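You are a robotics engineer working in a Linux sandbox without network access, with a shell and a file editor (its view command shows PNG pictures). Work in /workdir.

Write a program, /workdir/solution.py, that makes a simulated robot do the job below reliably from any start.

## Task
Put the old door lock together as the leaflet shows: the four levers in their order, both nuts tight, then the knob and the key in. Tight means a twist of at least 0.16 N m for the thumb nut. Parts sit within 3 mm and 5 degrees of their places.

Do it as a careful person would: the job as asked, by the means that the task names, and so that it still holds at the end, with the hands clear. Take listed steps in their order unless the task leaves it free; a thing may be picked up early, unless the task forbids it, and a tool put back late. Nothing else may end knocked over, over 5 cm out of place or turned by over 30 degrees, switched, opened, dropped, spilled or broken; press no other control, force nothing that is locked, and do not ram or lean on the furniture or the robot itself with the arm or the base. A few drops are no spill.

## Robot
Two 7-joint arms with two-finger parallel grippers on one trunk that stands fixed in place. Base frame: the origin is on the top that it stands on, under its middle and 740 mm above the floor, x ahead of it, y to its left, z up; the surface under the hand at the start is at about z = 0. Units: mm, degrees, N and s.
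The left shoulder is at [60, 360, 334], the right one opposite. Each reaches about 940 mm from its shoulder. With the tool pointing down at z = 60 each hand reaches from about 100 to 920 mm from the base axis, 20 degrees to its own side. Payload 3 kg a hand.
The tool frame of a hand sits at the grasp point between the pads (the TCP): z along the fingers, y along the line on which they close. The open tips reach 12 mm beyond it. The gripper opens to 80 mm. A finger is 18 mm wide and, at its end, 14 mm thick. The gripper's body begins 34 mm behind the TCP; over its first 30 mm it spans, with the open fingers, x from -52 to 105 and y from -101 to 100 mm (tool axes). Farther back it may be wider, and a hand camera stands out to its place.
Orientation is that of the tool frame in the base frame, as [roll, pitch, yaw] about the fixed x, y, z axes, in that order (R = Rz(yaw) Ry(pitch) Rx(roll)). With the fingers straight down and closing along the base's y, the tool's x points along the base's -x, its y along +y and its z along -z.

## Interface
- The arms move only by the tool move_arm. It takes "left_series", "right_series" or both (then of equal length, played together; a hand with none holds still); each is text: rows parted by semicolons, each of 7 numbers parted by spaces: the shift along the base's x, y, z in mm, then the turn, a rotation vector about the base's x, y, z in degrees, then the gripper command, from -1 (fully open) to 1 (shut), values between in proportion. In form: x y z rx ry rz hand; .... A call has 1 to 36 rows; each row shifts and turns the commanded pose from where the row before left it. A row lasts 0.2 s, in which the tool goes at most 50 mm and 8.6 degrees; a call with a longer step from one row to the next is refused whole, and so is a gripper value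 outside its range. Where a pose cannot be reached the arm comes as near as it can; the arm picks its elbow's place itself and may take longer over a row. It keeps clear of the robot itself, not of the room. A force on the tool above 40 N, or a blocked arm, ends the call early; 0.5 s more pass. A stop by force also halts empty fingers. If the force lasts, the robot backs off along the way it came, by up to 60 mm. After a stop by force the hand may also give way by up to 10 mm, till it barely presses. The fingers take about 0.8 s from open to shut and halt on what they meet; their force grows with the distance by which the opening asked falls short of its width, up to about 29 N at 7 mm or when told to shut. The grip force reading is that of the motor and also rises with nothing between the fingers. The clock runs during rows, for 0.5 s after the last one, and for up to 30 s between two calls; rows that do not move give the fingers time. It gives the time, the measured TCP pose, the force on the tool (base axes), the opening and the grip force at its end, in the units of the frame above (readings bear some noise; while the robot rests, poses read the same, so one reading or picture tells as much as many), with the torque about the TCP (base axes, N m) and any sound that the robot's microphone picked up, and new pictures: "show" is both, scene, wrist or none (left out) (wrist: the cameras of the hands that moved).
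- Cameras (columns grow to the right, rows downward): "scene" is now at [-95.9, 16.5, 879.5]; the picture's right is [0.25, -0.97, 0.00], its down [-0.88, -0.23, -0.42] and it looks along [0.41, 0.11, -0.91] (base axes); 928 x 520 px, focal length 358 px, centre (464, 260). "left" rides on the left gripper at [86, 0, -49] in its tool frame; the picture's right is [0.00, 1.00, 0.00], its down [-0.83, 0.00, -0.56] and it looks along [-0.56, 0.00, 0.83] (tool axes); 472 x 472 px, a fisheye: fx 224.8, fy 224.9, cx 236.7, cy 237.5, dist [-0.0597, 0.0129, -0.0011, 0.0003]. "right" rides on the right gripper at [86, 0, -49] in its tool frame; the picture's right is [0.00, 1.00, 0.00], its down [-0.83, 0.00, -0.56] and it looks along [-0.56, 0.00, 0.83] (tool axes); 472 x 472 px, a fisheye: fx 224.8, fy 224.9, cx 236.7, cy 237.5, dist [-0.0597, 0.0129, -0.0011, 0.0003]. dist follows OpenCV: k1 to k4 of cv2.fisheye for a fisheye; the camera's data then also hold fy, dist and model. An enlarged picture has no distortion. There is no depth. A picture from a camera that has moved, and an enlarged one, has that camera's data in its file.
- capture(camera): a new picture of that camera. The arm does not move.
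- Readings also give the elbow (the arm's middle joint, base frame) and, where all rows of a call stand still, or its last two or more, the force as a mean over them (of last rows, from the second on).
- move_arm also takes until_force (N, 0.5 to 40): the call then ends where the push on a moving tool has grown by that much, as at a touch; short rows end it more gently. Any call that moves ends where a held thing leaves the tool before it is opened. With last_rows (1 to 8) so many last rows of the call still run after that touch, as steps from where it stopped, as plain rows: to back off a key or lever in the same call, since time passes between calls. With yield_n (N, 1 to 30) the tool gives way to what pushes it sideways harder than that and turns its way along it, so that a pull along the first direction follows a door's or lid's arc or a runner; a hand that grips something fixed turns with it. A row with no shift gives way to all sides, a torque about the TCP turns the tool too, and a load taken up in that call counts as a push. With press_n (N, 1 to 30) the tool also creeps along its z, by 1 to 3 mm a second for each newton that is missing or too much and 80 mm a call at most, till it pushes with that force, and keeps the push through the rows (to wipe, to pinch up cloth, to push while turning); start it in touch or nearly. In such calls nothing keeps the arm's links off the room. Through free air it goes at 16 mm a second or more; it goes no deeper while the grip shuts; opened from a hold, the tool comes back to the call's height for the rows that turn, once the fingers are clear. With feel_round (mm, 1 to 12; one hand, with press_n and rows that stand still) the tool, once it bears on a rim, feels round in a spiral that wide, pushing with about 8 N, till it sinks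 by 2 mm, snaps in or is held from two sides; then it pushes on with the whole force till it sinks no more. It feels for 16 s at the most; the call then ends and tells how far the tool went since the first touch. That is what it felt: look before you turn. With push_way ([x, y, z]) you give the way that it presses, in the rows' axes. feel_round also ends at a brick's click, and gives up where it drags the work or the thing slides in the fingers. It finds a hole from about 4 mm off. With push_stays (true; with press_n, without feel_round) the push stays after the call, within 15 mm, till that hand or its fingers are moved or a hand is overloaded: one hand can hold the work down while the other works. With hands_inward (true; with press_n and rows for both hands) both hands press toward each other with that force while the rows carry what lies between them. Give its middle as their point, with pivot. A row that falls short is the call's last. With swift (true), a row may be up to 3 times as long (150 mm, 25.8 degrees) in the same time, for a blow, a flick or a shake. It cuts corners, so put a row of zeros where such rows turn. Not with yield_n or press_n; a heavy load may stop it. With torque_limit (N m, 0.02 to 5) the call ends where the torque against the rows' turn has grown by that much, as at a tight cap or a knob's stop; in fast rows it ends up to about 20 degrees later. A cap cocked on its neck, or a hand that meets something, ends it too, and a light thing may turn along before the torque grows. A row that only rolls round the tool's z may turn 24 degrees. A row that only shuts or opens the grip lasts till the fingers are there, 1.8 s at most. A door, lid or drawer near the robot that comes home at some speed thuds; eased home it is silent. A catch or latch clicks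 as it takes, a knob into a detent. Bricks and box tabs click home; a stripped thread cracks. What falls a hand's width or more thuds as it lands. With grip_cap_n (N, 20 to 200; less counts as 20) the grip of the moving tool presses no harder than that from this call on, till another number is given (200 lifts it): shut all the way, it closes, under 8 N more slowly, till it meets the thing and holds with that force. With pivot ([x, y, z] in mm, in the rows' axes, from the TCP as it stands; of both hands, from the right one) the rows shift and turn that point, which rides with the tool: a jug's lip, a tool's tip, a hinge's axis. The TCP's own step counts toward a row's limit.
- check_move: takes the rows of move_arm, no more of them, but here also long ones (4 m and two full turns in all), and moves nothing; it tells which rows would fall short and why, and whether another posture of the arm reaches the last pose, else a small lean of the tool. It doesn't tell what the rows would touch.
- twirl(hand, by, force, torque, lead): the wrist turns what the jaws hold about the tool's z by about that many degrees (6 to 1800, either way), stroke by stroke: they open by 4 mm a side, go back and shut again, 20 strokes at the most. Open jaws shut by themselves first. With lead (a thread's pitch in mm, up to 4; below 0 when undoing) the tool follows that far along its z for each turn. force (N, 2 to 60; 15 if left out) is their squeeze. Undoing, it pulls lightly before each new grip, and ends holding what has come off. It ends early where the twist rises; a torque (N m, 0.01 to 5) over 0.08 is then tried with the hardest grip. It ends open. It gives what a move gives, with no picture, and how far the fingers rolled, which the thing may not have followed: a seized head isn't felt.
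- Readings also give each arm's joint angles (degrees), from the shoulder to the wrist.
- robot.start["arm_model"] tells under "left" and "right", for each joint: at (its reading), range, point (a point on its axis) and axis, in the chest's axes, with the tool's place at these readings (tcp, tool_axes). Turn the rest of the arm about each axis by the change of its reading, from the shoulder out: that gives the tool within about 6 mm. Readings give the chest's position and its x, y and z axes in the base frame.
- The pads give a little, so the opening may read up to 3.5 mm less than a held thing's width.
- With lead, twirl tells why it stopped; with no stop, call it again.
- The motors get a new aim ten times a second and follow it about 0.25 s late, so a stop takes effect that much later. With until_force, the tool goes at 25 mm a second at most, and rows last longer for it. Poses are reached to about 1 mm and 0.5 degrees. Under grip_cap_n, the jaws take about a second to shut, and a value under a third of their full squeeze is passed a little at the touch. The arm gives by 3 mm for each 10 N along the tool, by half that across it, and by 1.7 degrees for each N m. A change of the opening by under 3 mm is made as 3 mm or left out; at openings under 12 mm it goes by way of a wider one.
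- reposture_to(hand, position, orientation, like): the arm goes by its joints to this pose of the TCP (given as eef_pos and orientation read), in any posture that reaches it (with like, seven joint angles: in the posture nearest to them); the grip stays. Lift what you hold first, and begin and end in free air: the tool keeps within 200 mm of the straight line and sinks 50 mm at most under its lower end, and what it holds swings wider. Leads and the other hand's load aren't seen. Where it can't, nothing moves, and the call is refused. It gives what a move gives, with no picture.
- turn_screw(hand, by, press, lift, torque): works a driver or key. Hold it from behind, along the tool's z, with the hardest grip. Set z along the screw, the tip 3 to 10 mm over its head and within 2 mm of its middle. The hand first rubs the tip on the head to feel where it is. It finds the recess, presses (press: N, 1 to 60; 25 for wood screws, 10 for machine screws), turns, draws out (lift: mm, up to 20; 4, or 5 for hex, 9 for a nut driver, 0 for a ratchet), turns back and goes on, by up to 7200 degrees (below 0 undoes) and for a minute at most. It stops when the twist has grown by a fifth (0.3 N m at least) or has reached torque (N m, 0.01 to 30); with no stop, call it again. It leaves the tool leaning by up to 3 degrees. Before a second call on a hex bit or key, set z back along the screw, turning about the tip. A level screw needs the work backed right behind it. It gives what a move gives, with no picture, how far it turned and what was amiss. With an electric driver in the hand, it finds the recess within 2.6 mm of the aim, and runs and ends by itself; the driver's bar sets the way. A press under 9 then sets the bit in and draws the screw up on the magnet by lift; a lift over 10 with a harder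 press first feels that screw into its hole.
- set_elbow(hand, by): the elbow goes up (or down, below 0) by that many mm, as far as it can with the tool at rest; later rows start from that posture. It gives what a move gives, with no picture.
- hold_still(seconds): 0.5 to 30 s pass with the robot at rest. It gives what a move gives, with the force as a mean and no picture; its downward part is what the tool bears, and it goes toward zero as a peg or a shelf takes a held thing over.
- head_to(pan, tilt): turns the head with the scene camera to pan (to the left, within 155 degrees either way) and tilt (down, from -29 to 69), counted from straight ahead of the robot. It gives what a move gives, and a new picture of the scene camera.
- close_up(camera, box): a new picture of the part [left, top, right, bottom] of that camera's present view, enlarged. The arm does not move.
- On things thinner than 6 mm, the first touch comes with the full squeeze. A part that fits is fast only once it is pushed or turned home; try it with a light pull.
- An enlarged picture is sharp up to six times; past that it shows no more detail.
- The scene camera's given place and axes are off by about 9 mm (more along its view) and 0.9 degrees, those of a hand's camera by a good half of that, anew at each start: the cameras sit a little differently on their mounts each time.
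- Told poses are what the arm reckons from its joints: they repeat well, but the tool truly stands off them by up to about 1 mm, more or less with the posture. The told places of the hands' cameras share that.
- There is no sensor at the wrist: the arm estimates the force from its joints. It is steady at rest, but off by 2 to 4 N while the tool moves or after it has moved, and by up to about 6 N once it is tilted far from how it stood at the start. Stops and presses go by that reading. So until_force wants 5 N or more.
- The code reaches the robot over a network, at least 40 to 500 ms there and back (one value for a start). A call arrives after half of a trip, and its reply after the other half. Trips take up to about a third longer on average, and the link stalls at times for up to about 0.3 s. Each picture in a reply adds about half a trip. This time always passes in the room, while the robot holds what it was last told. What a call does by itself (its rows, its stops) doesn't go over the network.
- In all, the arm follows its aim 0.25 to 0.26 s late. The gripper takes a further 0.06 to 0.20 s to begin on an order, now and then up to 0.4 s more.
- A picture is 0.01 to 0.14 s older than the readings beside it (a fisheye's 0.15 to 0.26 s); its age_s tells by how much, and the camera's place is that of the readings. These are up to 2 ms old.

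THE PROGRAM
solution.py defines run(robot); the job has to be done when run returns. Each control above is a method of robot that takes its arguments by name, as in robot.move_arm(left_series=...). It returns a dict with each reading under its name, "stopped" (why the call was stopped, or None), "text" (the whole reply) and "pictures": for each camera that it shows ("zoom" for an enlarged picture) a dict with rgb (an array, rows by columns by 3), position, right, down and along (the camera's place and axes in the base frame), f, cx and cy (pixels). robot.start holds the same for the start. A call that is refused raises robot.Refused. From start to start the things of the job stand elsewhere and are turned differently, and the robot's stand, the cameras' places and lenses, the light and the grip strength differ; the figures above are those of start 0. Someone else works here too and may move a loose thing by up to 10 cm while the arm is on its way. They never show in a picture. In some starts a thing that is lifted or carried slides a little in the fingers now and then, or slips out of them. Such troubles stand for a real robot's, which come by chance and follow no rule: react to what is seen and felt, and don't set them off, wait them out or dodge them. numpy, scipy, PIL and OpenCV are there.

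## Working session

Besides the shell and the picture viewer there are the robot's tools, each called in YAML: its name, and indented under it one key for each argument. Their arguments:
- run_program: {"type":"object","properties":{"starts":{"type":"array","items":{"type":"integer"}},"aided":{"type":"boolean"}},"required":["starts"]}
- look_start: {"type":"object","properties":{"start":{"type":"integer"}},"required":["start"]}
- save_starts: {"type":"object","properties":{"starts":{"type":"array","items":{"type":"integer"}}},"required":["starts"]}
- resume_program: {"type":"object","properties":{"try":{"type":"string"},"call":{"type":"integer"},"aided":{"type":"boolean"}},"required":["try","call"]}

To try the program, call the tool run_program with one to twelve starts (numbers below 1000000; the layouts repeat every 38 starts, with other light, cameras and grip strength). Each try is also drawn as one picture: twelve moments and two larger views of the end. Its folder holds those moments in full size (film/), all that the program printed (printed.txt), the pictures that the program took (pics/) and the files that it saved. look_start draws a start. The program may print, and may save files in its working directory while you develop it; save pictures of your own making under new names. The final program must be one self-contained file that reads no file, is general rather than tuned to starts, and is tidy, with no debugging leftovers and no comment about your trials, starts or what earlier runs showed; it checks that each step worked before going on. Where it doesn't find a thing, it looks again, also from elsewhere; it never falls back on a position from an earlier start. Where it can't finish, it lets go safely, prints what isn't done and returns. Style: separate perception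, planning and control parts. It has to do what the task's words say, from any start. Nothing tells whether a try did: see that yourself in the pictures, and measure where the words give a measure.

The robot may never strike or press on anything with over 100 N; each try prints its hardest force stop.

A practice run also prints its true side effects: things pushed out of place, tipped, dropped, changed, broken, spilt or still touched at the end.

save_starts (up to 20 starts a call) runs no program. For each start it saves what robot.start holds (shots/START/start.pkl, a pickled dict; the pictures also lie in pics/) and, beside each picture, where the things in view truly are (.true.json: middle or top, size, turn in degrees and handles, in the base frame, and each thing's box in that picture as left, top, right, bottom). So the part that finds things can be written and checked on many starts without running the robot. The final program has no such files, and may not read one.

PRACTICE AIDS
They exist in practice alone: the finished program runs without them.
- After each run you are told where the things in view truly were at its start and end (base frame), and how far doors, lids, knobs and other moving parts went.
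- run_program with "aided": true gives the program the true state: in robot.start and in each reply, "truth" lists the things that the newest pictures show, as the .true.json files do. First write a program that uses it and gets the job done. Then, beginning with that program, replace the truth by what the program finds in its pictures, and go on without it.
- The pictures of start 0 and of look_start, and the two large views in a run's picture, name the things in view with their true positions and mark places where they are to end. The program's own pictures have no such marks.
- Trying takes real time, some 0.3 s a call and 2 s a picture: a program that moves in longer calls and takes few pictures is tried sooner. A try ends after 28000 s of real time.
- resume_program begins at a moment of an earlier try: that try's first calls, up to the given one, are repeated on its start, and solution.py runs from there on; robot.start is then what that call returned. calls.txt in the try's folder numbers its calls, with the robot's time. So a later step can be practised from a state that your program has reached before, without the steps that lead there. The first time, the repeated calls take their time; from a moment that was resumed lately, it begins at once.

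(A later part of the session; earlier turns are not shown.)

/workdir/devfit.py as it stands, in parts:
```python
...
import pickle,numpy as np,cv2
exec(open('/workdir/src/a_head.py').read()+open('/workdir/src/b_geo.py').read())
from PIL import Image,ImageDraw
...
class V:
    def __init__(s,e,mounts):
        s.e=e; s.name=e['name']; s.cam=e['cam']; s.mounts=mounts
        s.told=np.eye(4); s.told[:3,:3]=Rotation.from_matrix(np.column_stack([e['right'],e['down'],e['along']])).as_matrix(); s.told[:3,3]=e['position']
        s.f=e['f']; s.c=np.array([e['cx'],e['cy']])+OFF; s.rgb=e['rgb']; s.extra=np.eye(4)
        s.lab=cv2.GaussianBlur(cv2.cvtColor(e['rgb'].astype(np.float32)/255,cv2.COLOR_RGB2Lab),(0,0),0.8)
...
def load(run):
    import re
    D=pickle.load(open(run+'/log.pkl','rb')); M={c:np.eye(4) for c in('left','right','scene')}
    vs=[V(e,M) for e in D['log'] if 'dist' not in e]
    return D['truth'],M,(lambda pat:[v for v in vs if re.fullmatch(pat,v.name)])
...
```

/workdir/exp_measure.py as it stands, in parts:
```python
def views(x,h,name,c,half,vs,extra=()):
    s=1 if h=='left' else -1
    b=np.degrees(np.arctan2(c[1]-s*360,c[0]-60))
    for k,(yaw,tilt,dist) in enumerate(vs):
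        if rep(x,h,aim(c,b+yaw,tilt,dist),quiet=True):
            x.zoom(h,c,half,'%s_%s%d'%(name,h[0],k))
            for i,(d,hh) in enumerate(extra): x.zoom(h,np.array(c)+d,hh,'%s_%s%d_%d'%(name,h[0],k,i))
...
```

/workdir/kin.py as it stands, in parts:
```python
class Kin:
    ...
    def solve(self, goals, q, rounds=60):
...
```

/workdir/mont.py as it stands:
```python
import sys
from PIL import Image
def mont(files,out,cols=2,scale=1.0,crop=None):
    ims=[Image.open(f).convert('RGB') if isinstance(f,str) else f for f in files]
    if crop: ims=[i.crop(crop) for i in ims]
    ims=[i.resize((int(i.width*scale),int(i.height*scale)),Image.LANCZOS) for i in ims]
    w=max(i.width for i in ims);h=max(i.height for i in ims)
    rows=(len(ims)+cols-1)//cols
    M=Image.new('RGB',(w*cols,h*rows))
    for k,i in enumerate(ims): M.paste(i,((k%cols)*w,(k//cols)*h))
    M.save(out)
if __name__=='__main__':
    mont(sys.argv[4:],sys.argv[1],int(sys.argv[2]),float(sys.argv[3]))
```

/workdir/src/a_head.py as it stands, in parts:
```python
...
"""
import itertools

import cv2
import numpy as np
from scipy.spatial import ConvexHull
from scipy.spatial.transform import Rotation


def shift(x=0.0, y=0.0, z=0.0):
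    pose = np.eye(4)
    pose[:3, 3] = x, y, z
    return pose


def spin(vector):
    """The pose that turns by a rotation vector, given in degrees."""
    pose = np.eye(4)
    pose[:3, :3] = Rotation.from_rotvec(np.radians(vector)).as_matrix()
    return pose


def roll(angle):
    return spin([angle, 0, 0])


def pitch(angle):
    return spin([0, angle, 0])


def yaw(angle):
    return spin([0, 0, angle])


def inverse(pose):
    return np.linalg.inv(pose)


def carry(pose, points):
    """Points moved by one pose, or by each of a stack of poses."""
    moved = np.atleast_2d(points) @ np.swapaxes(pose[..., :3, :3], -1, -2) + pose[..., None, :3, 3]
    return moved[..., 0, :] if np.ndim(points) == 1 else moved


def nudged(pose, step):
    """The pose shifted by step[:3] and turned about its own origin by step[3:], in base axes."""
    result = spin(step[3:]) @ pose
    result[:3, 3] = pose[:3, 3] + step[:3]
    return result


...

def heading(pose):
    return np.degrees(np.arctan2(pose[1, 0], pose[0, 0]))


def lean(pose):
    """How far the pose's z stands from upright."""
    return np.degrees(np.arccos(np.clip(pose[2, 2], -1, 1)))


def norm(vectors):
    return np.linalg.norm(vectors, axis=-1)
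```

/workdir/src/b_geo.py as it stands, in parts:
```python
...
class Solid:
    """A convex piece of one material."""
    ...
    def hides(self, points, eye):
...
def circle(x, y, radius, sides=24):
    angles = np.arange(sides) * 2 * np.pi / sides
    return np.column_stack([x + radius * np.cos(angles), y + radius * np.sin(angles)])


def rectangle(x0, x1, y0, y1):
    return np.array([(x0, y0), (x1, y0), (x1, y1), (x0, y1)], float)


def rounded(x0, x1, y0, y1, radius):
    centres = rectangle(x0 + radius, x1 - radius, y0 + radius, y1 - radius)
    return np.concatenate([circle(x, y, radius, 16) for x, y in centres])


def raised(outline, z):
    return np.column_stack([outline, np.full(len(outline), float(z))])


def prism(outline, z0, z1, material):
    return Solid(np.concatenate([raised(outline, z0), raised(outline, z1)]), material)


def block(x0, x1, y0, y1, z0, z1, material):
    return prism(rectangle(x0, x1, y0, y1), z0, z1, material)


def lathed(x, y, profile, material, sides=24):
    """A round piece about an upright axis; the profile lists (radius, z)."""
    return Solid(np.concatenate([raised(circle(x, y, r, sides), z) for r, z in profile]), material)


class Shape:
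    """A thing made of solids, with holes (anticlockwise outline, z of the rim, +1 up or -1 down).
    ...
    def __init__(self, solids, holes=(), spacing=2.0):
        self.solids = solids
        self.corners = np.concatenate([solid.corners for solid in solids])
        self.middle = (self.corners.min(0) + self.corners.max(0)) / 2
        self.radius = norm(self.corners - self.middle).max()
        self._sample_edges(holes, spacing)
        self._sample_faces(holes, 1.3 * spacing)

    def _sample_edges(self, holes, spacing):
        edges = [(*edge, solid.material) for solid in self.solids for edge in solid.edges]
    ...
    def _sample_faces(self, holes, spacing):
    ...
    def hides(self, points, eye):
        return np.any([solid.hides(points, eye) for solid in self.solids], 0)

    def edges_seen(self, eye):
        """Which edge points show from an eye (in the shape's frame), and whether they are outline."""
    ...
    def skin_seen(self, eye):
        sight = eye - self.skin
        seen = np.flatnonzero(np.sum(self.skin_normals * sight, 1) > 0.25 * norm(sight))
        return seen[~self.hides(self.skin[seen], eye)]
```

View /tmp/a.png

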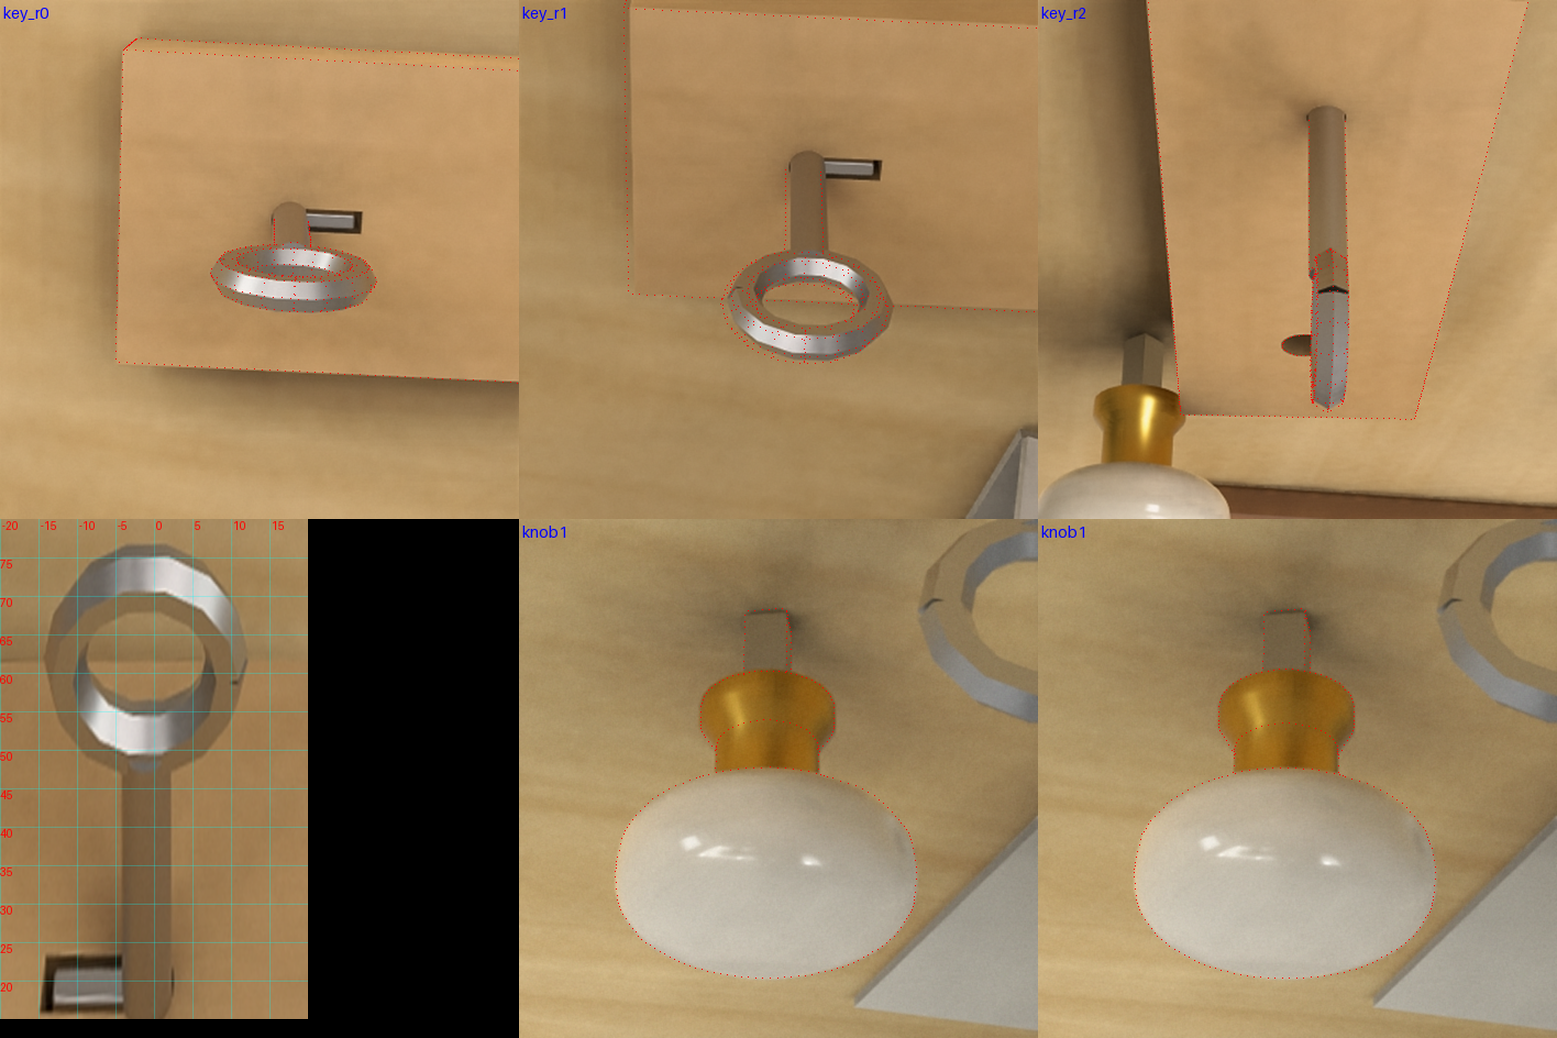

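```bash
cd /workdir; python3 - <<'E'
s=open('src/a_head.py').read()
s=s.replace('''import itertools

import cv2
import numpy as np
from scipy.spatial import ConvexHull
from scipy.spatial.transform import Rotation
''','''import functools
import heapq
import itertools
from collections import namedtuple

import cv2
import numpy as np
from scipy.optimize import least_squares
from scipy.spatial import ConvexHull, cKDTree
from scipy.spatial.transform import Rotation

X, Y, Z = np.eye(3)
HANDS = ('left', 'right')


class Trouble(Exception):
    """Something did not work out; the text says what."""
''')
s=s.replace('''def heading(pose):''','''def turn_between(start, end):
    """The angle between two poses, or between stacks of them."""
    trace = np.sum(start[..., :3, :3] * end[..., :3, :3], axis=(-1, -2))
    return np.degrees(np.arccos(np.clip((trace - 1) / 2, -1, 1)))


def heading(pose):''')
s=s.replace('''    return np.degrees(np.arccos(np.clip(pose[2, 2], -1, 1)))
''','''    return np.degrees(np.arccos(np.clip(pose[..., 2, 2], -1, 1)))
''')
s=s.replace('''def norm(vectors):
    return np.linalg.norm(vectors, axis=-1)
''','''def norm(vectors):
    return np.linalg.norm(vectors, axis=-1)


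def unit(vectors):
    return vectors / np.maximum(norm(vectors), 1e-9)[..., None]


def thinned(items, count):
    """At most so many of the items, spread evenly."""
    return items[np.linspace(0, len(items) - 1, count).astype(int)] if len(items) > count else items
''')
open('src/a_head.py','w').write(s)
s=open('src/b_geo.py').read()
s=s.replace('''        self._sample_faces(holes, 1.3 * spacing)
''','''        self._sample_faces(holes, 1.3 * spacing)
        self.cloud = np.concatenate([self.points, self.skin])
''')
open('src/b_geo.py','w').write(s)
E
cat > src/c_parts.py <<'E'
FINGER_TIP = 12.0
FULL_OPENING = 80.0


@functools.lru_cache(maxsize=None)
def gripper_shape(opening):
    """The gripper in its tool frame."""
    solids = [block(-26, 26, -101, 101, -100, -34, 'white'), block(-52, -26, -18, 18, -80, -38, 'black')]
    for side in (1, -1):
        inner, outer, root = side * (opening / 2 + np.array([0.3, 15, 27]))
        solids.append(block(-9.3, 9.3, inner, outer, -6.5, FINGER_TIP, 'black'))
        solids.append(Solid(np.concatenate([raised(rectangle(-9.3, 9.3, inner, outer), -6.5),
                                            raised(rectangle(-11, 11, inner, root), -24),
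                                            raised(rectangle(-11, 11, inner, root), -34)]), 'white'))
    return Shape(solids, spacing=12)


CAMERA_HOUSING = Shape([block(26, 107, -20, 20, -95, -34, 'black')], spacing=12)


def gripper_clearance(tools, openings, points):
    """How near the gripper comes to the points, at each tool pose and on its straight way there."""
    x, y, z = np.moveaxis(carry(inverse(tools), points).astype(np.float32), -1, 0)
    beside = np.abs(y) - np.asarray(openings, np.float32)[..., None] / 2
    flare = np.clip(-6.5 - z, 0, 18)
    fingers = np.maximum.reduce([np.abs(x) - 9.3 - 0.1 * flare, -beside, beside - 14.7 - 0.65 * flare,
                                 z - FINGER_TIP, (np.abs(x) + z - 19.5) / 1.41])
    body = np.maximum(np.abs(x) - 31, np.abs(y) - 101)
    camera = np.maximum(np.abs(x - 27.5) - 79.5, np.abs(y) - 22)
    bulk = np.maximum(np.minimum(body, camera), z + 34)
    return np.minimum(fingers, bulk - 3).min(-1, initial=50)


def gripper_height(tools, openings):
    """How high the gripper's lowest point is, at each tool pose."""
    x, y, z = np.moveaxis(tools[..., 2, :3], -1, 0)
    fingers = (np.minimum(z * FINGER_TIP - 7.5 * np.abs(x), z * (FINGER_TIP - 2) - 9.3 * np.abs(x))
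               - np.abs(y) * (openings / 2 + 14.7))
    body = -34 * z - 31 * np.abs(x) - 101 * np.abs(y)
    camera = -34 * z + np.minimum(107 * x, -52 * x) - 22 * np.abs(y)
    return tools[..., 2, 3] + np.minimum(fingers, np.minimum(body, camera) - 5)


def pinches(point, across, width, insets, cost=0.0):
    """Tool poses all round a point, closing along `across`, with the point an inset from the tips."""
    along = -Z if abs(across[2]) < 0.5 else Y
    result = []
    for side, tilt, (rank, inset) in itertools.product((1, -1), range(0, 360, 15), enumerate(insets)):
        frame = shift(*point)
        frame[:3, :3] = np.column_stack([np.cross(side * across, along), side * across, along])
        slant = (tilt + 45) % 90 - 45
        toward_corner = 6 * np.clip(slant / 25, -1, 1) * (inset < 3)
        tool = frame @ pitch(tilt) @ shift(toward_corner, 0, inset - FINGER_TIP)
        result.append((tool, width, cost + 0.5 * rank + abs(toward_corner) / 12))
    return result


def round_pinches(z, width, insets, step, cost=0.0):
    return [pinch for angle in range(0, 180, step)
            for pinch in pinches((0, 0, z), yaw(angle)[:3, 0], width, insets, cost)]


def resting(shape, down):
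    """The pose in which a shape lies on the plane z = 0, on the side that faces most nearly `down`."""
    normals = ConvexHull(shape.corners).equations[:, :3]
    normal = normals[np.argmax(normals @ down)]
    axis = np.cross(normal, -Z)
    return grounded(shape, spin((unit(axis) if norm(axis) > 1e-6 else X)
                                * np.degrees(np.arccos(np.clip(-normal[2], -1, 1)))))


def grounded(shape, pose):
    return shift(z=-carry(pose, shape.corners)[:, 2].min()) @ pose


class Kind:
    """A kind of thing: its shape, the poses that leave it the same (twins), the ways in which it can
    lie (rests, the usual one first) and the ways to grip it (tool poses in its own frame)."""

    def __init__(self, shape, twins=(), sides=(), grips=(), leans=(), heights=(0,)):
        self.shape = shape
        self.twins = np.array([np.eye(4), *twins])
        self.rests = [grounded(shape, np.eye(4))] + [resting(shape, down) for down in sides]
        self.leans = [grounded(shape, pitch(angle)) for angle in leans]
        self.heights = heights
        if grips:
            tools, widths, costs = (np.array(column) for column in zip(*grips))
            free = gripper_clearance(tools, widths + 3, thinned(shape.cloud, 1500)) > 0.5
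            self.grips, self.widths, self.costs = tools[free], widths[free], costs[free]


class Thing:
    """A thing on the table or in a hand; its pose is None while it is not known."""

    def __init__(self, name, kind):
        self.name, self.kind, self.shape = name, kind, kind.shape
        self.pose = None

    @property
    def middle(self):
        return carry(self.pose, self.shape.middle)

    @property
    def corners(self):
        return carry(self.pose, self.shape.corners)


# The lock, in the frame of its case: z = 0 is the case's underside and the bolts shoot toward -x.
FLOOR, RIM, COVER_TOP, STUD_TOP = 4.0, 22.0, 25.0, 37.0
PIVOT, KEY_WAY, KNOB_WAY, STUDS = (0, -22), (-28, 5), (40, 0), ((-58, 5.5), (56, -34))
LATCH_WAY = 28.1
BOLT_PLATE, LEVER_PLATE = 3.0, 2.5
JIG_HEIGHT = 12.0


def pin(x, y, radius, z0, z1, material='steel'):
    return lathed(x, y, [(radius, z0), (radius, z1 - 1.1), (radius - 1.1, z1)], material, 16)


def case_kind():
    walls = [(-75, 75, -52.5, -49), (-75, 75, 49, 52.5), (71.5, 75, -49, 49),
             (-75, -71.5, -49, -36), (-75, -71.5, -8, 19), (-75, -71.5, 37, 49)]
    solids = [block(-75, 75, -52.5, 52.5, 0, FLOOR, 'iron')] + [block(*wall, 0, RIM, 'iron') for wall in walls]
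    solids += [prism(circle(*KNOB_WAY, 12.2), FLOOR, 7.4, 'iron'), prism(circle(*KEY_WAY, 6.6), FLOOR, 9.3, 'brass'),
               pin(*PIVOT, 3, FLOOR, 21.4), pin(16, 20.9, 2.5, FLOOR, 15.1), pin(16, 35.3, 2.5, FLOOR, 15.1)]
    for x, y in STUDS:
        solids += [prism(circle(x, y, 4, 16), FLOOR, RIM, 'iron'), pin(x, y, 2.55, RIM, STUD_TOP)]
    holes = [(circle(*KNOB_WAY, 10), 7.4, 1), (circle(*KEY_WAY, 4.7), 9.3, 1)]
    return Kind(Shape(solids, holes), heights=(JIG_HEIGHT,))


def jig_kind():
    solids = [block(-99.4, 99.4, -76.8, 76.8, -JIG_HEIGHT, 0, 'jig')]
    for side in (1, -1):
        solids.append(block(-50, 50, side * 53.8, side * 66.4, 0, 9, 'wood'))
        solids += [block(end * 76, end * 89, side * 40.3, side * 66.3, 0, 9, 'wood') for end in (1, -1)]
    return Kind(Shape(solids, spacing=3))


def dead_bolt_kind():
    shape = Shape([block(-50, -14, -13, 13, 0, 11.3, 'brass'), block(-14, 50, -13, 13, 0, 2.9, 'brass'),
                   pin(2, 0, 2.5, 2.9, 16.3)], [(rectangle(33, 42.9, -3.5, 3.5), 2.9, 1),
                                                (rectangle(33, 42.9, -3.5, 3.5), 0, -1)], 1.5)
    grips = (pinches((2, 0, 10.5), Y, 5, (6,)) + pinches((-23, 0, 5.7), Y, 26, (4, 1.5), 0.2)
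             + pinches((-47.5, 0, 8.6), Y, 26, (2.2,), 3) + pinches((-40, 0, 5.7), Y, 26, (4, 1.5), 1)
             + pinches((-26, 0, 5.65), Z, 11.3, (9,), 0.5))
    return Kind(shape, sides=(Y, -Y, Z), grips=grips, leans=(-20, -10, 10, 20), heights=(0, 15))


def lever_kind(material, gate):
    half = [(-23.3, 3.3), (gate - 1.9, 3.3), (gate - 1.9, 5.7), (gate + 1.9, 5.7), (gate + 1.9, 3.3), (-10.6, 3.3)]
    window = [(x, -y) for x, y in half] + half[::-1]
    holes = [(outline, z, facing) for outline in (window, circle(19, 0, 3.45, 16))
             for z, facing in ((LEVER_PLATE, 1), (0, -1))]
    shape = Shape([prism(rounded(-29, 29, -10, 10, 5.4), 0, LEVER_PLATE, material)], holes, 1.5)
    grips = [grip for x in (0, 3, 6.5, -5, 13, -13)
             for grip in pinches((x, 0, LEVER_PLATE / 2), Y, 20, (2.9, 0.6), abs(x - 3) / 10)]
    return Kind(shape, [shift(z=LEVER_PLATE) @ roll(180)], grips=grips, leans=(-15, 15), heights=(15, 0))


def follower_kind():
    square = rectangle(-4.13, 4.13, -4.13, 4.13)
    shape = Shape([lathed(0, 0, [(9.05, 0), (9.05, 18.8), (7.55, 20.3)], 'brass', 32),
                   block(-3.1, 3.1, -21.9, 21.9, 4.9, 9.7, 'brass')], [(square, 20.3, 1), (square, 0, -1)], 1.2)
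    grips = (pinches((0, 0, 12), X, 18.1, (6.5,)) + round_pinches(15, 18.1, (3.5,), 30, 0.7)
             + pinches((0, 0, 10.15), Z, 20.3, (6.5,), 1))
    return Kind(shape, [yaw(180)], (X, Z), grips)


def latch_kind():
    head = [(-71.5, -8), (-38.6, -8), (-38.6, 7.7), (-59.4, 7.7)]
    shape = Shape([prism(np.array(head), 0, 11.7, 'brass'), block(-38.6, 71.5, -3.75, 3.75, 0, 7.6, 'steel'),
                   block(64.3, 71.5, -15.7, -3.75, 0, 11.8, 'steel')], spacing=1.5)
    grips = [grip for x in (-26, -12, 6, 18, 50) for across in (Y, Z)
             for grip in pinches((x, 0, 3.8), across, 7.5, (2.5, 1), abs(x + 8) / 30)]
    grips += pinches((-49, 0, 5.85), Y, 15.7, (4, 1.5), 1.5) + pinches((-50, 0, 5.85), Z, 11.7, (5,), 1.5)
    return Kind(shape, sides=(Y, -Y, Z), grips=grips, leans=(-9, 9), heights=(0, 15))


def cover_kind():
    x, y = KEY_WAY
    keyhole = [*circle(x, y, 3.94, 12)[np.r_[8:12, 0:5]], (x - 3.3, y + 2.15), (x - 13.5, y + 2.15),
               (x - 13.5, y - 2.15), (x - 3.3, y - 2.15)]
    holes = [(circle(*KNOB_WAY, 9.6), 6.5, 1), (keyhole, 3, 1)] + [(circle(*at, 3.1, 12), 3, 1) for at in STUDS]
    shape = Shape([block(-75, 75, -52.5, 52.5, 0, 3, 'iron'), block(-6.8, 6.8, -28, 28, 3, 18, 'iron'),
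                   lathed(*KNOB_WAY, [(18.6, 3), (18.6, 5.5), (17.6, 6.5)], 'brass', 32)], holes)
    return Kind(shape, grips=pinches((0, 0, 13), X, 13.6, (5, 2.5)))


def nut_kind():
    holes = [(circle(0, 0, 2.85, 16), 15, 1), (circle(0, 0, 2.85, 16), 0, -1)]
    shape = Shape([prism(circle(0, 0, 12.35, 32), 0, 15, 'brass')], holes, 1.2)
    twins = [yaw(angle) @ flip for angle in range(0, 360, 30) for flip in (np.eye(4), shift(z=15) @ roll(180))]
    return Kind(shape, twins[1:], (X,), round_pinches(7.5, 24.7, (3,), 30))


def knob_kind():
    angles = np.radians(np.arange(-75, 76, 15))
    head = np.column_stack([24.5 * np.cos(angles) ** 0.78,
                            52.05 + 12.7 * np.sign(angles) * np.abs(np.sin(angles)) ** 0.78])
    shape = Shape([block(-3.7, 3.7, -3.7, 3.7, 0, 19, 'steel'),
                   lathed(0, 0, [(11.85, 19), (11.85, 22.2), (8.9, 27.7)], 'brass'),
                   prism(circle(0, 0, 8.9), 27.7, 45, 'brass'), lathed(0, 0, head, 'white', 32)], spacing=1.5)
    return Kind(shape, [yaw(90), yaw(180), yaw(270)], (unit(np.array([1, 0, -0.37])), Z),
                round_pinches(52, 49, (8,), 15))


def key_kind():
    angles = np.radians(np.arange(0, 361, 22.5))[:, None]
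    outward, sideways = 10.5 + np.array([2.5, 0, -2.5, 0]), np.array([0, 2.5, 0, -2.5])
    ring = np.stack([outward * np.cos(angles), sideways + 0 * angles, 62.5 + outward * np.sin(angles)], -1)
    solids = [pin(0, 0, 3.2, 0, 51), block(-12, -3, -1.25, 1.25, 5, 19, 'steel')]
    solids += [Solid(ring[k:k + 2].reshape(-1, 3), 'steel') for k in range(len(ring) - 1)]
    grips = (pinches((0, 0, 62.5), Y, 5, (4,)) + pinches((0, 0, 62.5), X, 26, (6, 1.5), 3)
             + pinches((0, 0, 33), X, 6.4, (2.2,), 2))
    return Kind(Shape(solids, spacing=1.2), sides=(Y, -Y), grips=grips, heights=(5, 0))


def board_kind():
    rails = [block(-140, 140, y - 3, y + 3, 8, 15, 'wood') for y in (20, -20)]
    return Kind(Shape([block(-150, 150, -60, 60, 0, 8, 'wood')] + rails, spacing=3), [yaw(180)])


def key_block_kind():
    return Kind(Shape([block(-80, 80, -30, 30, 0, 25, 'wood')], spacing=3), [yaw(180)])


def leaflet_kind():
    def sheet(foot, material):
        return Solid([(x, y + thick, z) for x in (-210, 210) for y, z in ((foot, 0), (38, 265))
                      for thick in (0, 2)], material)
    return Kind(Shape([sheet(-96, 'white'), sheet(94, 'white')], spacing=8))


E
cat > src/d_see.py <<'E'
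# ---------------------------------------------------------------------------------------------
# Perception
# ---------------------------------------------------------------------------------------------

def camera_pose(picture):
    pose = shift(*picture['position'])
    axes = np.column_stack([picture['right'], picture['down'], picture['along']])
    pose[:3, :3] = Rotation.from_matrix(axes).as_matrix()
    return pose


class Camera:
    """A hand's fisheye camera, with the correction that its told place needs."""
    WIDEST = 1.25

    def __init__(self, picture, tool):
        self.told = inverse(tool) @ camera_pose(picture)
        self.correction = np.eye(4)
        self.matrix = np.array([[picture['f'], 0, picture['cx']], [0, picture['fy'], picture['cy']], [0, 0, 1.0]])
        self.bend = np.array(picture['dist'], float)

    @property
    def mount(self):
        return self.told @ self.correction

    def box(self, tool, points, margin):
        """The part of the fisheye picture whose enlargement shows the points and a margin round them."""
        seen = carry(inverse(tool @ self.mount), points)
        depth = np.maximum(seen[:, 2:], 20)
        low, high = ((seen[:, :2] - margin) / depth).min(0), ((seen[:, :2] + margin) / depth).max(0)
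        low, high = np.clip([low, high], -self.WIDEST, self.WIDEST)
        half = max((high - low).max() / 2, 0.16)
        middle = np.clip((low + high) / 2, half - self.WIDEST, self.WIDEST - half)
        wanted = np.concatenate([middle - half, middle + half])

        def miss(box):
            corners = cv2.fisheye.undistortPoints(rectangle(*box[[0, 2, 1, 3]])[None], self.matrix, self.bend)[0]
            return np.concatenate([corners.min(0), corners.max(0)]) - wanted

        first = cv2.fisheye.distortPoints(wanted.reshape(1, 2, 2), self.matrix, self.bend).ravel()
        return [int(round(value)) for value in least_squares(miss, first).x]


def soft_step(values, start, end):
    return np.clip((values - start) / (end - start), 0, 1)


class View:
    """An enlarged picture, with the pose and the opening of the gripper that took it."""
    DIRECTIONS = 8

    def __init__(self, picture, camera, tool, opening):
        self.camera, self.tool, self.gripper = camera, tool, gripper_shape(round(opening))
        self.told = camera_pose(picture)
        self.focal = picture['f']
        self.centre = np.array([picture['cx'], picture['cy']]) - 0.5
        self.rgb = np.asarray(picture['rgb'])
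        self.size = np.array(self.rgb.shape[1::-1])
        self.lab = cv2.GaussianBlur(cv2.cvtColor(self.rgb.astype(np.float32) / 255, cv2.COLOR_RGB2Lab), (0, 0), 0.8)
        self.faint = 0.6 + np.median(norm(np.diff(self.lab, axis=0)))
        self._maps = {}

    @property
    def pose(self):
        return self.told @ self.camera.correction

    @property
    def eye(self):
        return self.pose[:3, 3]

    def project(self, points):
        """The pixels of points and their depths."""
        seen = carry(inverse(self.pose), points)
        depth = np.maximum(seen[..., 2], 1.0)
        return self.centre + self.focal * seen[..., :2] / depth[..., None], depth

    def inside(self, pixels):
        return np.all((pixels > 3) & (pixels < self.size - 4), -1)

    def shows(self, points, others):
        """Which points lie in the picture, hidden neither by the gripper nor by other things."""
        shown = self.inside(self.project(points)[0])
        for shape, pose in [(self.gripper, self.tool)] + [(thing.shape, thing.pose) for thing in others]:
            local, eye = carry(inverse(pose), points), carry(inverse(pose), self.eye)
            near = shown & (norm(np.cross(unit(local - eye), shape.middle - eye)) < shape.radius)
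            if near.any():
                shown[near] = ~shape.hides(local[near], eye)
        return shown

    def look_up(self, image, pixels, *layers):
        column, row = np.moveaxis(np.clip(np.round(pixels), 0, self.size - 1).astype(int), -1, 0)
        return image[(*layers, row, column)] / 255

    def colour_map(self, material):
        """How much each pixel looks like the material, from 0 to 255."""
        if material not in self._maps:
            self._maps[material] = (255 * likeness(self.rgb, material)).astype(np.uint8)
        return self._maps[material]

    def edge_maps(self, spread):
        """For each direction, how clearly an edge runs that way within `spread` pixels."""
        if 'edges' not in self._maps:
            down, right = np.gradient(self.lab, axis=(0, 1))
            difference, product = np.sum(right ** 2 - down ** 2, -1), np.sum(right * down, -1)
            strength = np.sqrt(np.hypot(difference, 2 * product))
            along = np.arctan2(2 * product, difference) / 2 + np.pi / 2
            clear = strength ** 2 / (strength ** 2 + (1.6 * self.faint) ** 2)
            self._maps['edges'] = [(255 * clear * np.cos(along - k * np.pi / self.DIRECTIONS) ** 16).astype(np.uint8)
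                                   for k in range(self.DIRECTIONS)]
        disc = cv2.getStructuringElement(cv2.MORPH_ELLIPSE, (2 * spread + 1,) * 2)
        return np.array([cv2.blur(cv2.dilate(layer, disc), (spread | 1,) * 2) for layer in self._maps['edges']])


Edges = namedtuple('Edges', 'points normals offsets weights shares pixel')


def shown_edges(view, shape, pose, others):
    seen, _ = shape.edges_seen(carry(inverse(pose), view.eye))
    return seen[view.shows(carry(pose, shape.points[seen]), others)]


def find_edges(view, shape, pose, seen, reach):
    """For the shape's edge points, how far along their normals (base frame) the picture's edges lie."""
    points, tangents = carry(pose, shape.points[seen]), shape.tangents[seen] @ pose[:3, :3].T
    pixels, depth = view.project(points)
    normals = np.cross(unit(points - view.eye), tangents)
    shares, normals = shape.shares[seen] * norm(normals), unit(normals)
    along = unit(view.project(points + 0.1 * tangents)[0] - pixels)
    across = along[:, ::-1] * [-1, 1]
    scale = np.sum((view.project(points + 0.1 * normals)[0] - pixels) * across, 1) / 0.1
    scale = np.where(np.abs(scale) < 1e-3, 1e-3, scale)
    width = max(reach * np.median(np.abs(scale)), 2.0)
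    steps = np.arange(-np.ceil(width) - 1.5, np.ceil(width) + 1.6, 0.5)
    profile = 0
    for aside in (-2, 0, 2):
        grid = ((pixels + aside * along)[:, None] + steps[:, None] * across[:, None]).astype(np.float32)
        profile += cv2.remap(view.lab, grid[..., 0], grid[..., 1], cv2.INTER_LINEAR,
                             borderMode=cv2.BORDER_REPLICATE) / 3
    slope, steps = norm(profile[:, 2:] - profile[:, :-2]), steps[2:-2]
    before, here, after = slope[:, :-2], slope[:, 1:-1], slope[:, 2:]
    appeal = (here > before) * (here >= after) * here / (here + 2 * view.faint) * np.exp(-(steps / width) ** 2)
    best = np.arange(len(seen)), appeal.argmax(1)
    before, here, after, found = before[best], here[best], after[best], appeal[best] > 0
    offsets = steps[best[1]] + found * 0.25 * (before - after) / np.minimum(before - 2 * here + after, -1e-6)
    weights = found * here ** 2 / (here ** 2 + view.faint ** 2)
    return Edges(points, normals, offsets / scale, weights, shares, np.median(depth) / view.focal)


def fit(shape, pose, views, others, slack, reach, frame=None):
    """The pose near the given one in which the shape's edges lie on those of the views.

    slack tells how far it may have shifted along and turned about the axes of a frame (if none is
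    given, those of the base at the shape's middle); reach is how far off its edges may lie."""
    if frame is None:
        frame = shift(*carry(pose, shape.middle))
    start, step = inverse(frame) @ pose, np.zeros(6)
    reaches = [*np.geomspace(max(reach, 0.6), 0.6, 3 + int(2 * np.log(1 + reach))), 0.5]
    for count, reach in enumerate(reaches):
        if count % 3 == 0:
            sights = [(view, shown_edges(view, shape, pose, others)) for view in views]
        moved = frame @ nudged(np.eye(4), step)
        stiffness = np.diag(1 / np.square(slack))
        pull = -stiffness @ step
        for view, seen in sights:
            if len(seen) > 5:
                edges = find_edges(view, shape, pose, seen, reach)
                doubt = 0.1 + 0.3 * edges.pixel
                weights = edges.weights * edges.shares / (1 + (edges.offsets / (0.3 * reach + doubt / 2)) ** 2) ** 2
                weights *= min(1, 60 / edges.shares.sum()) / doubt ** 2
                torque = np.radians(np.cross(edges.points - moved[:3, 3], edges.normals))
                rates = np.hstack([edges.normals @ frame[:3, :3], torque @ frame[:3, :3]])
                stiffness += rates.T @ (rates * weights[:, None])
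                pull += rates.T @ (edges.offsets * weights)
        step += np.linalg.solve(stiffness, pull)
        pose = frame @ nudged(np.eye(4), step) @ start
    return pose


def support(shape, pose, view, others):
    """How well a view bears out a pose: (edges that match, colours that match, share that is shown)."""
    eye = carry(inverse(pose), view.eye)
    seen, skin = shown_edges(view, shape, pose, others), shape.skin_seen(eye)
    if len(seen) < 8 or not len(skin):
        return 0.0, 0.0, 0.0
    edges = find_edges(view, shape, pose, seen, 0.6)
    close = np.exp(-(edges.offsets / (0.3 + edges.pixel)) ** 2)
    points = carry(pose, shape.skin[skin])
    shown = view.shows(points, others)
    pixels, materials = view.project(points[shown])[0], shape.skin_materials[skin][shown]
    colours = sum(view.look_up(view.colour_map(material), pixels[materials == material]).sum()
                  for material in set(materials))
    return np.average(edges.weights * close, weights=edges.shares), colours / max(shown.sum(), 1), shown.mean()


def rough_ratings(shape, poses, view, blur):
    """A quick rating of many poses, which forgives `blur` mm: (edges, colours) for each."""
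    middles = carry(poses, shape.middle)
    pixels, depth = view.project(middles)
    ratings = np.zeros((len(poses), 2))
    within = np.flatnonzero(view.inside(pixels))
    if not len(within):
        return ratings
    maps = view.edge_maps(max(1, round(blur * view.focal / np.median(depth[within]))))
    eyes = np.einsum('nji,nj->ni', poses[within, :3, :3], view.eye - middles[within])
    aspects = np.round(3 * unit(eyes)).astype(int) @ [1, 8, 64]
    for aspect in np.unique(aspects):
        group, eye = within[aspects == aspect], shape.middle + eyes[aspects == aspect].mean(0)
        seen, _ = shape.edges_seen(eye)
        lengths = np.cumsum(shape.shares[seen] * norm(np.cross(unit(shape.points[seen] - eye), shape.tangents[seen])))
        seen = seen[np.searchsorted(lengths, (np.arange(48) + 0.5) / 48 * lengths[-1])]
        skin = thinned(shape.skin_seen(eye), 32)
        points = np.concatenate([shape.points[seen], shape.points[seen] + shape.tangents[seen], shape.skin[skin]])
        on_edge, ahead, on_skin = np.split(view.project(carry(poses[group], points))[0], [48, 96], axis=1)
        run = ahead - on_edge
        layers = np.round(np.arctan2(run[..., 1], run[..., 0]) / np.pi * view.DIRECTIONS).astype(int) % view.DIRECTIONS
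        ratings[group, 0] = np.where(view.inside(on_edge), view.look_up(maps, on_edge, layers), 0.3).mean(1)
        for material in set(shape.skin_materials[skin]):
            spots = on_skin[:, shape.skin_materials[skin] == material]
            alike = np.where(view.inside(spots), view.look_up(view.colour_map(material), spots), 0.5)
            ratings[group, 1] += alike.sum(1) / len(skin)
    return ratings


E
cat > dv.py <<'E'
# development helpers over the real sources
import os,pickle,re,time,sys
import numpy as np
from PIL import Image,ImageDraw
from mont import mont
np.set_printoptions(suppress=True,linewidth=200,precision=2)
def source(*names): return '\n'.join(open('/workdir/src/'+n).read() for n in names)
def overlay(v,items,scale=1,text=''):
    im=Image.fromarray(v.rgb); im=im.resize((int(im.width*scale),int(im.height*scale)),Image.BICUBIC); d=ImageDraw.Draw(im)
    for k,(sh,T) in enumerate(items):
        idx,_=sh.edges_seen((np.linalg.inv(T)@np.r_[v.eye,1])[:3]); u,_=v.project(sh.points[idx]@T[:3,:3].T+T[:3,3])
        for x,y in (u+.5)*scale-.5: d.rectangle([round(x),round(y),round(x)+(scale>1.4),round(y)+(scale>1.9)],fill=[(255,0,0),(0,255,0),(0,200,255),(255,0,255)][k%4])
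    d.text((3,3),text or getattr(v,'name',''),fill=(0,0,255),font_size=14); return im
E
cat > c1.py <<'E'
from dv import *
t=time.time(); exec(source('a_head.py','b_geo.py','c_parts.py','d_see.py'))
def likeness(rgb,m): return np.ones(rgb.shape[:2])
K={'lock case':case_kind(),'dead bolt':dead_bolt_kind(),'latch bolt':latch_kind(),'brass follower':follower_kind(),'lock cover':cover_kind(),'thumb nut':nut_kind(),'white door knob':knob_kind(),'iron door key':key_kind(),'lock parts board':board_kind(),'knob block':key_block_kind(),'leaflet':leaflet_kind(),'jig':jig_kind()}
for n,g in(('brass',-20),('steel',-18),('copper',-16),('black',-14)): K[n+' lock lever']=lever_kind(n,g)
print(time.time()-t,{n:(len(k.shape.points),len(k.shape.skin),len(getattr(k,'grips',[]))) for n,k in K.items()})
class Cam: correction=np.eye(4)
rows=[];ims=[]
for s in range(12):
    D=pickle.load(open('runs/008_start%d/log.pkl'%s,'rb')); TR=dict(D['truth']); nuts=TR.pop('nuts',{}); things=list(TR.values())+list(nuts.values())
    things.append({**TR['lock case'],'name':'jig'})
    for e in D['log']:
        if 'dist' in e or e['f']<200 or e['cam']=='scene': continue
        h=e['cam']; tool=shift(*e['read'][h+'_eef_pos']); tool[:3,:3]=Rotation.from_euler('xyz',e['read'][h+'_orientation'],degrees=True).as_matrix()
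        v=View(e,Cam,tool,80); v.name='%d %s'%(s,e['name']); items=[]
        lin=np.log(cv2.GaussianBlur(v.rgb.astype(np.float32),(0,0),.7)+4); med=np.median(lin.reshape(-1,3),0)
        for t in things:
            if t['tilt']: continue
            sh=K[t['name']].shape; T=shift(*t['centre'][:2],t['foot_top_z'][0])@yaw(t['yaw'])
            if t['name']=='latch bolt': T=T@shift(0,4,0)
            if not v.inside(v.project(carry(T,sh.middle))[0]): continue
            P=np.array([shift(x,y)@T for x in range(-12,13,2) for y in range(-12,13,2)])
            T=P[rough_ratings(sh,P,v,1.2)[:,0].argmax()]; T=fit(sh,T,[v],[],[3,3,2,.5,.5,2],2); sp=support(sh,T,v,[]); items.append((sh,T))
            if sp[0]<.4: print(v.name,t['name'],np.round(sp,2),end='; ')
            if sp[0]<.35: continue
            sk=sh.skin_seen(carry(inverse(T),v.eye)); sk=thinned(sk[v.shows(carry(T,sh.skin[sk]),[])],60); u=np.round(v.project(carry(T,sh.skin[sk]))[0]).astype(int)
            rows+=[(s,t['name'],m,*lin[b,a],*med) for m,(a,b) in zip(sh.skin_materials[sk],u)]
        for a,b in np.random.randint(0,472,(60,2)): rows.append((s,'any','any',*lin[b,a],*med))
        if s in(2,5): ims.append(overlay(v,items))
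pickle.dump(rows,open('/tmp/col.pkl','wb')); mont(ims,'/tmp/a.png',4,1)
E
OPENBLAS_NUM_THREADS=1 python3 c1.py
```

```text
2.152076482772827 {'lock case': (3036, 8150, 0), 'dead bolt': (690, 1841, 193), 'latch bolt': (551, 1506, 443), 'brass follower': (928, 844, 194), 'lock cover': (951, 5151, 18), 'thumb nut': (640, 844, 288), 'white door knob': (2744, 2016, 408), 'iron door key': (1472, 923, 124), 'lock parts board': (980, 5659, 0), 'knob block': (332, 1986, 0), 'leaflet': (720, 4440, 0), 'jig': (832, 5020, 0), 'brass lock lever': (368, 623, 560), 'steel lock lever': (368, 621, 560), 'copper lock lever': (368, 624, 560), 'black lock lever': (364, 624, 560)}Traceback (most recent call last):
  File "/workdir/c1.py", line 19, in <module>
    sh=K[t['name']].shape; T=shift(*t['centre'][:2],t['foot_top_z'][0])@yaw(t['yaw'])
       ~^^^^^^^^^^^
KeyError: 'black cartridge'
```

View /tmp/a.png

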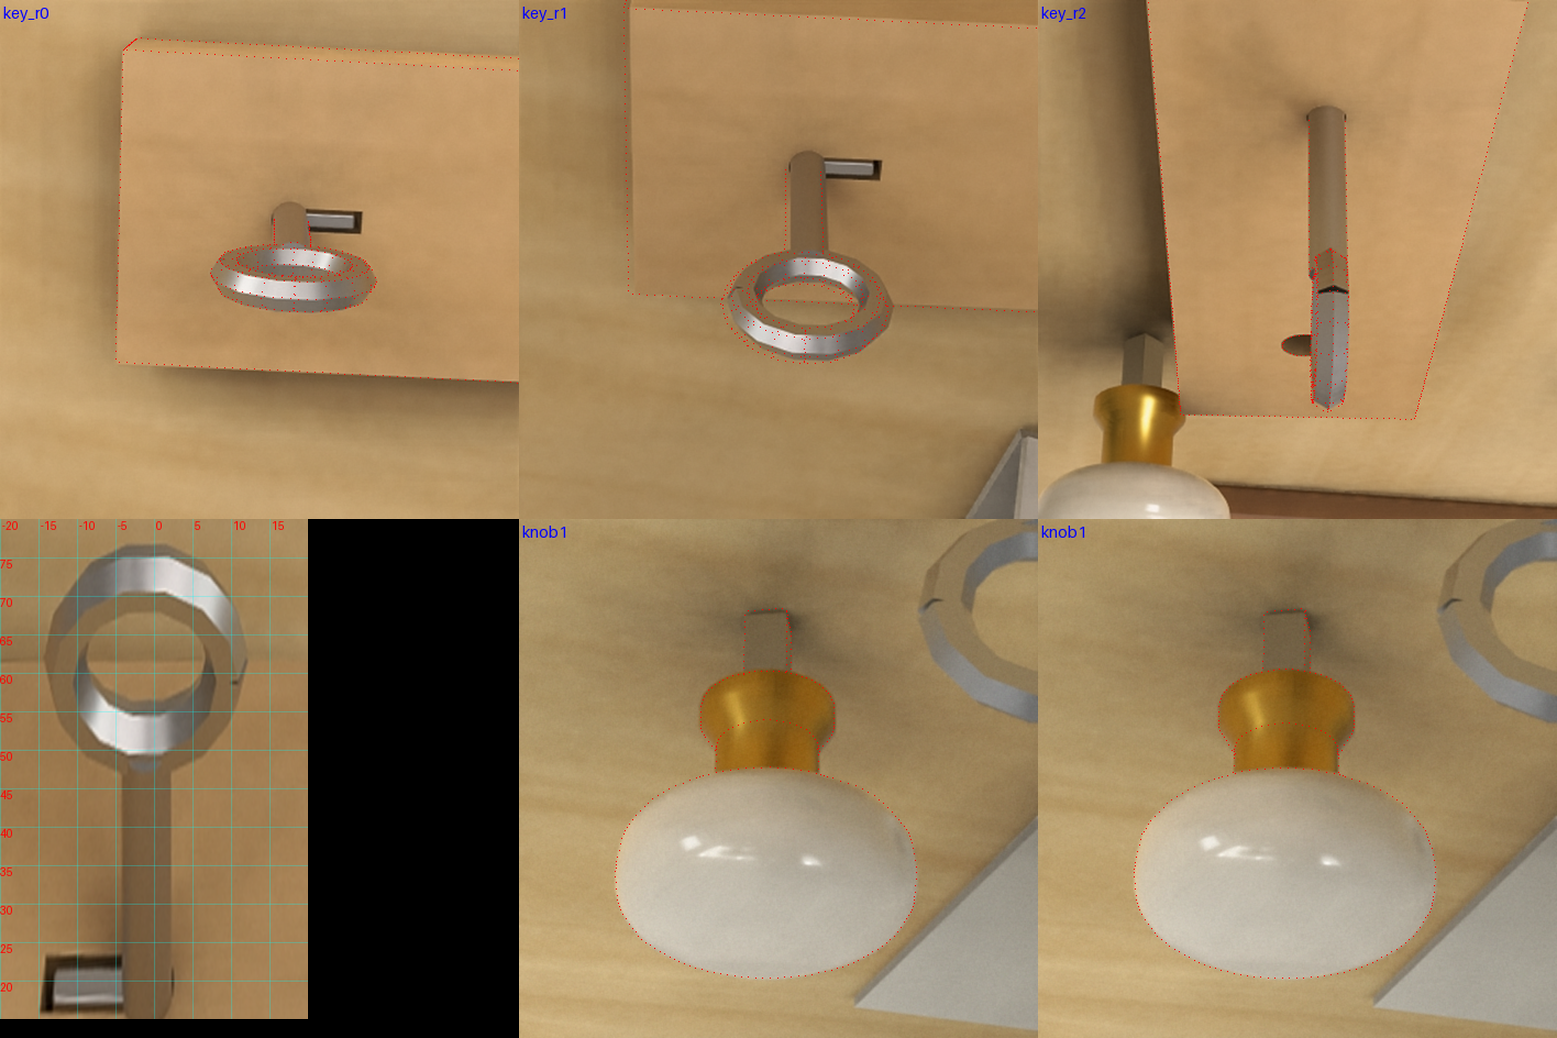

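```bash
cd /workdir; sed -i "s/if t\['tilt'\]: continue/if t['tilt'] or t['name'] not in K: continue/" c1.py; python3 - <<'E'
import pickle,glob
for r in sorted(glob.glob('runs/00[5-9]*/log.pkl')):
    T=pickle.load(open(r,'rb'))['truth']
    o=[(n,t['centre']) for n,t in T.items() if not any(k in n for k in('lock','bolt','knob','key','nuts','leaf','follower'))]
    if o: print(r,o)
E
OPENBLAS_NUM_THREADS=1 python3 c1.py | tail -1 | cut -c1-2500
```

```text
runs/008_start1/log.pkl [('black cartridge', [280.0, -880.0, 48.0])]
1.5966637134552002 {'lock case': (3036, 8150, 0), 'dead bolt': (690, 1841, 193), 'latch bolt': (551, 1506, 443), 'brass follower': (928, 844, 194), 'lock cover': (951, 5151, 18), 'thumb nut': (640, 844, 288), 'white door knob': (2744, 2016, 408), 'iron door key': (1472, 923, 124), 'lock parts board': (980, 5659, 0), 'knob block': (332, 1986, 0), 'leaflet': (720, 4440, 0), 'jig': (832, 5020, 0), 'brass lock lever': (368, 623, 560), 'steel lock lever': (368, 621, 560), 'copper lock lever': (368, 624, 560), 'black lock lever': (364, 624, 560)}
```

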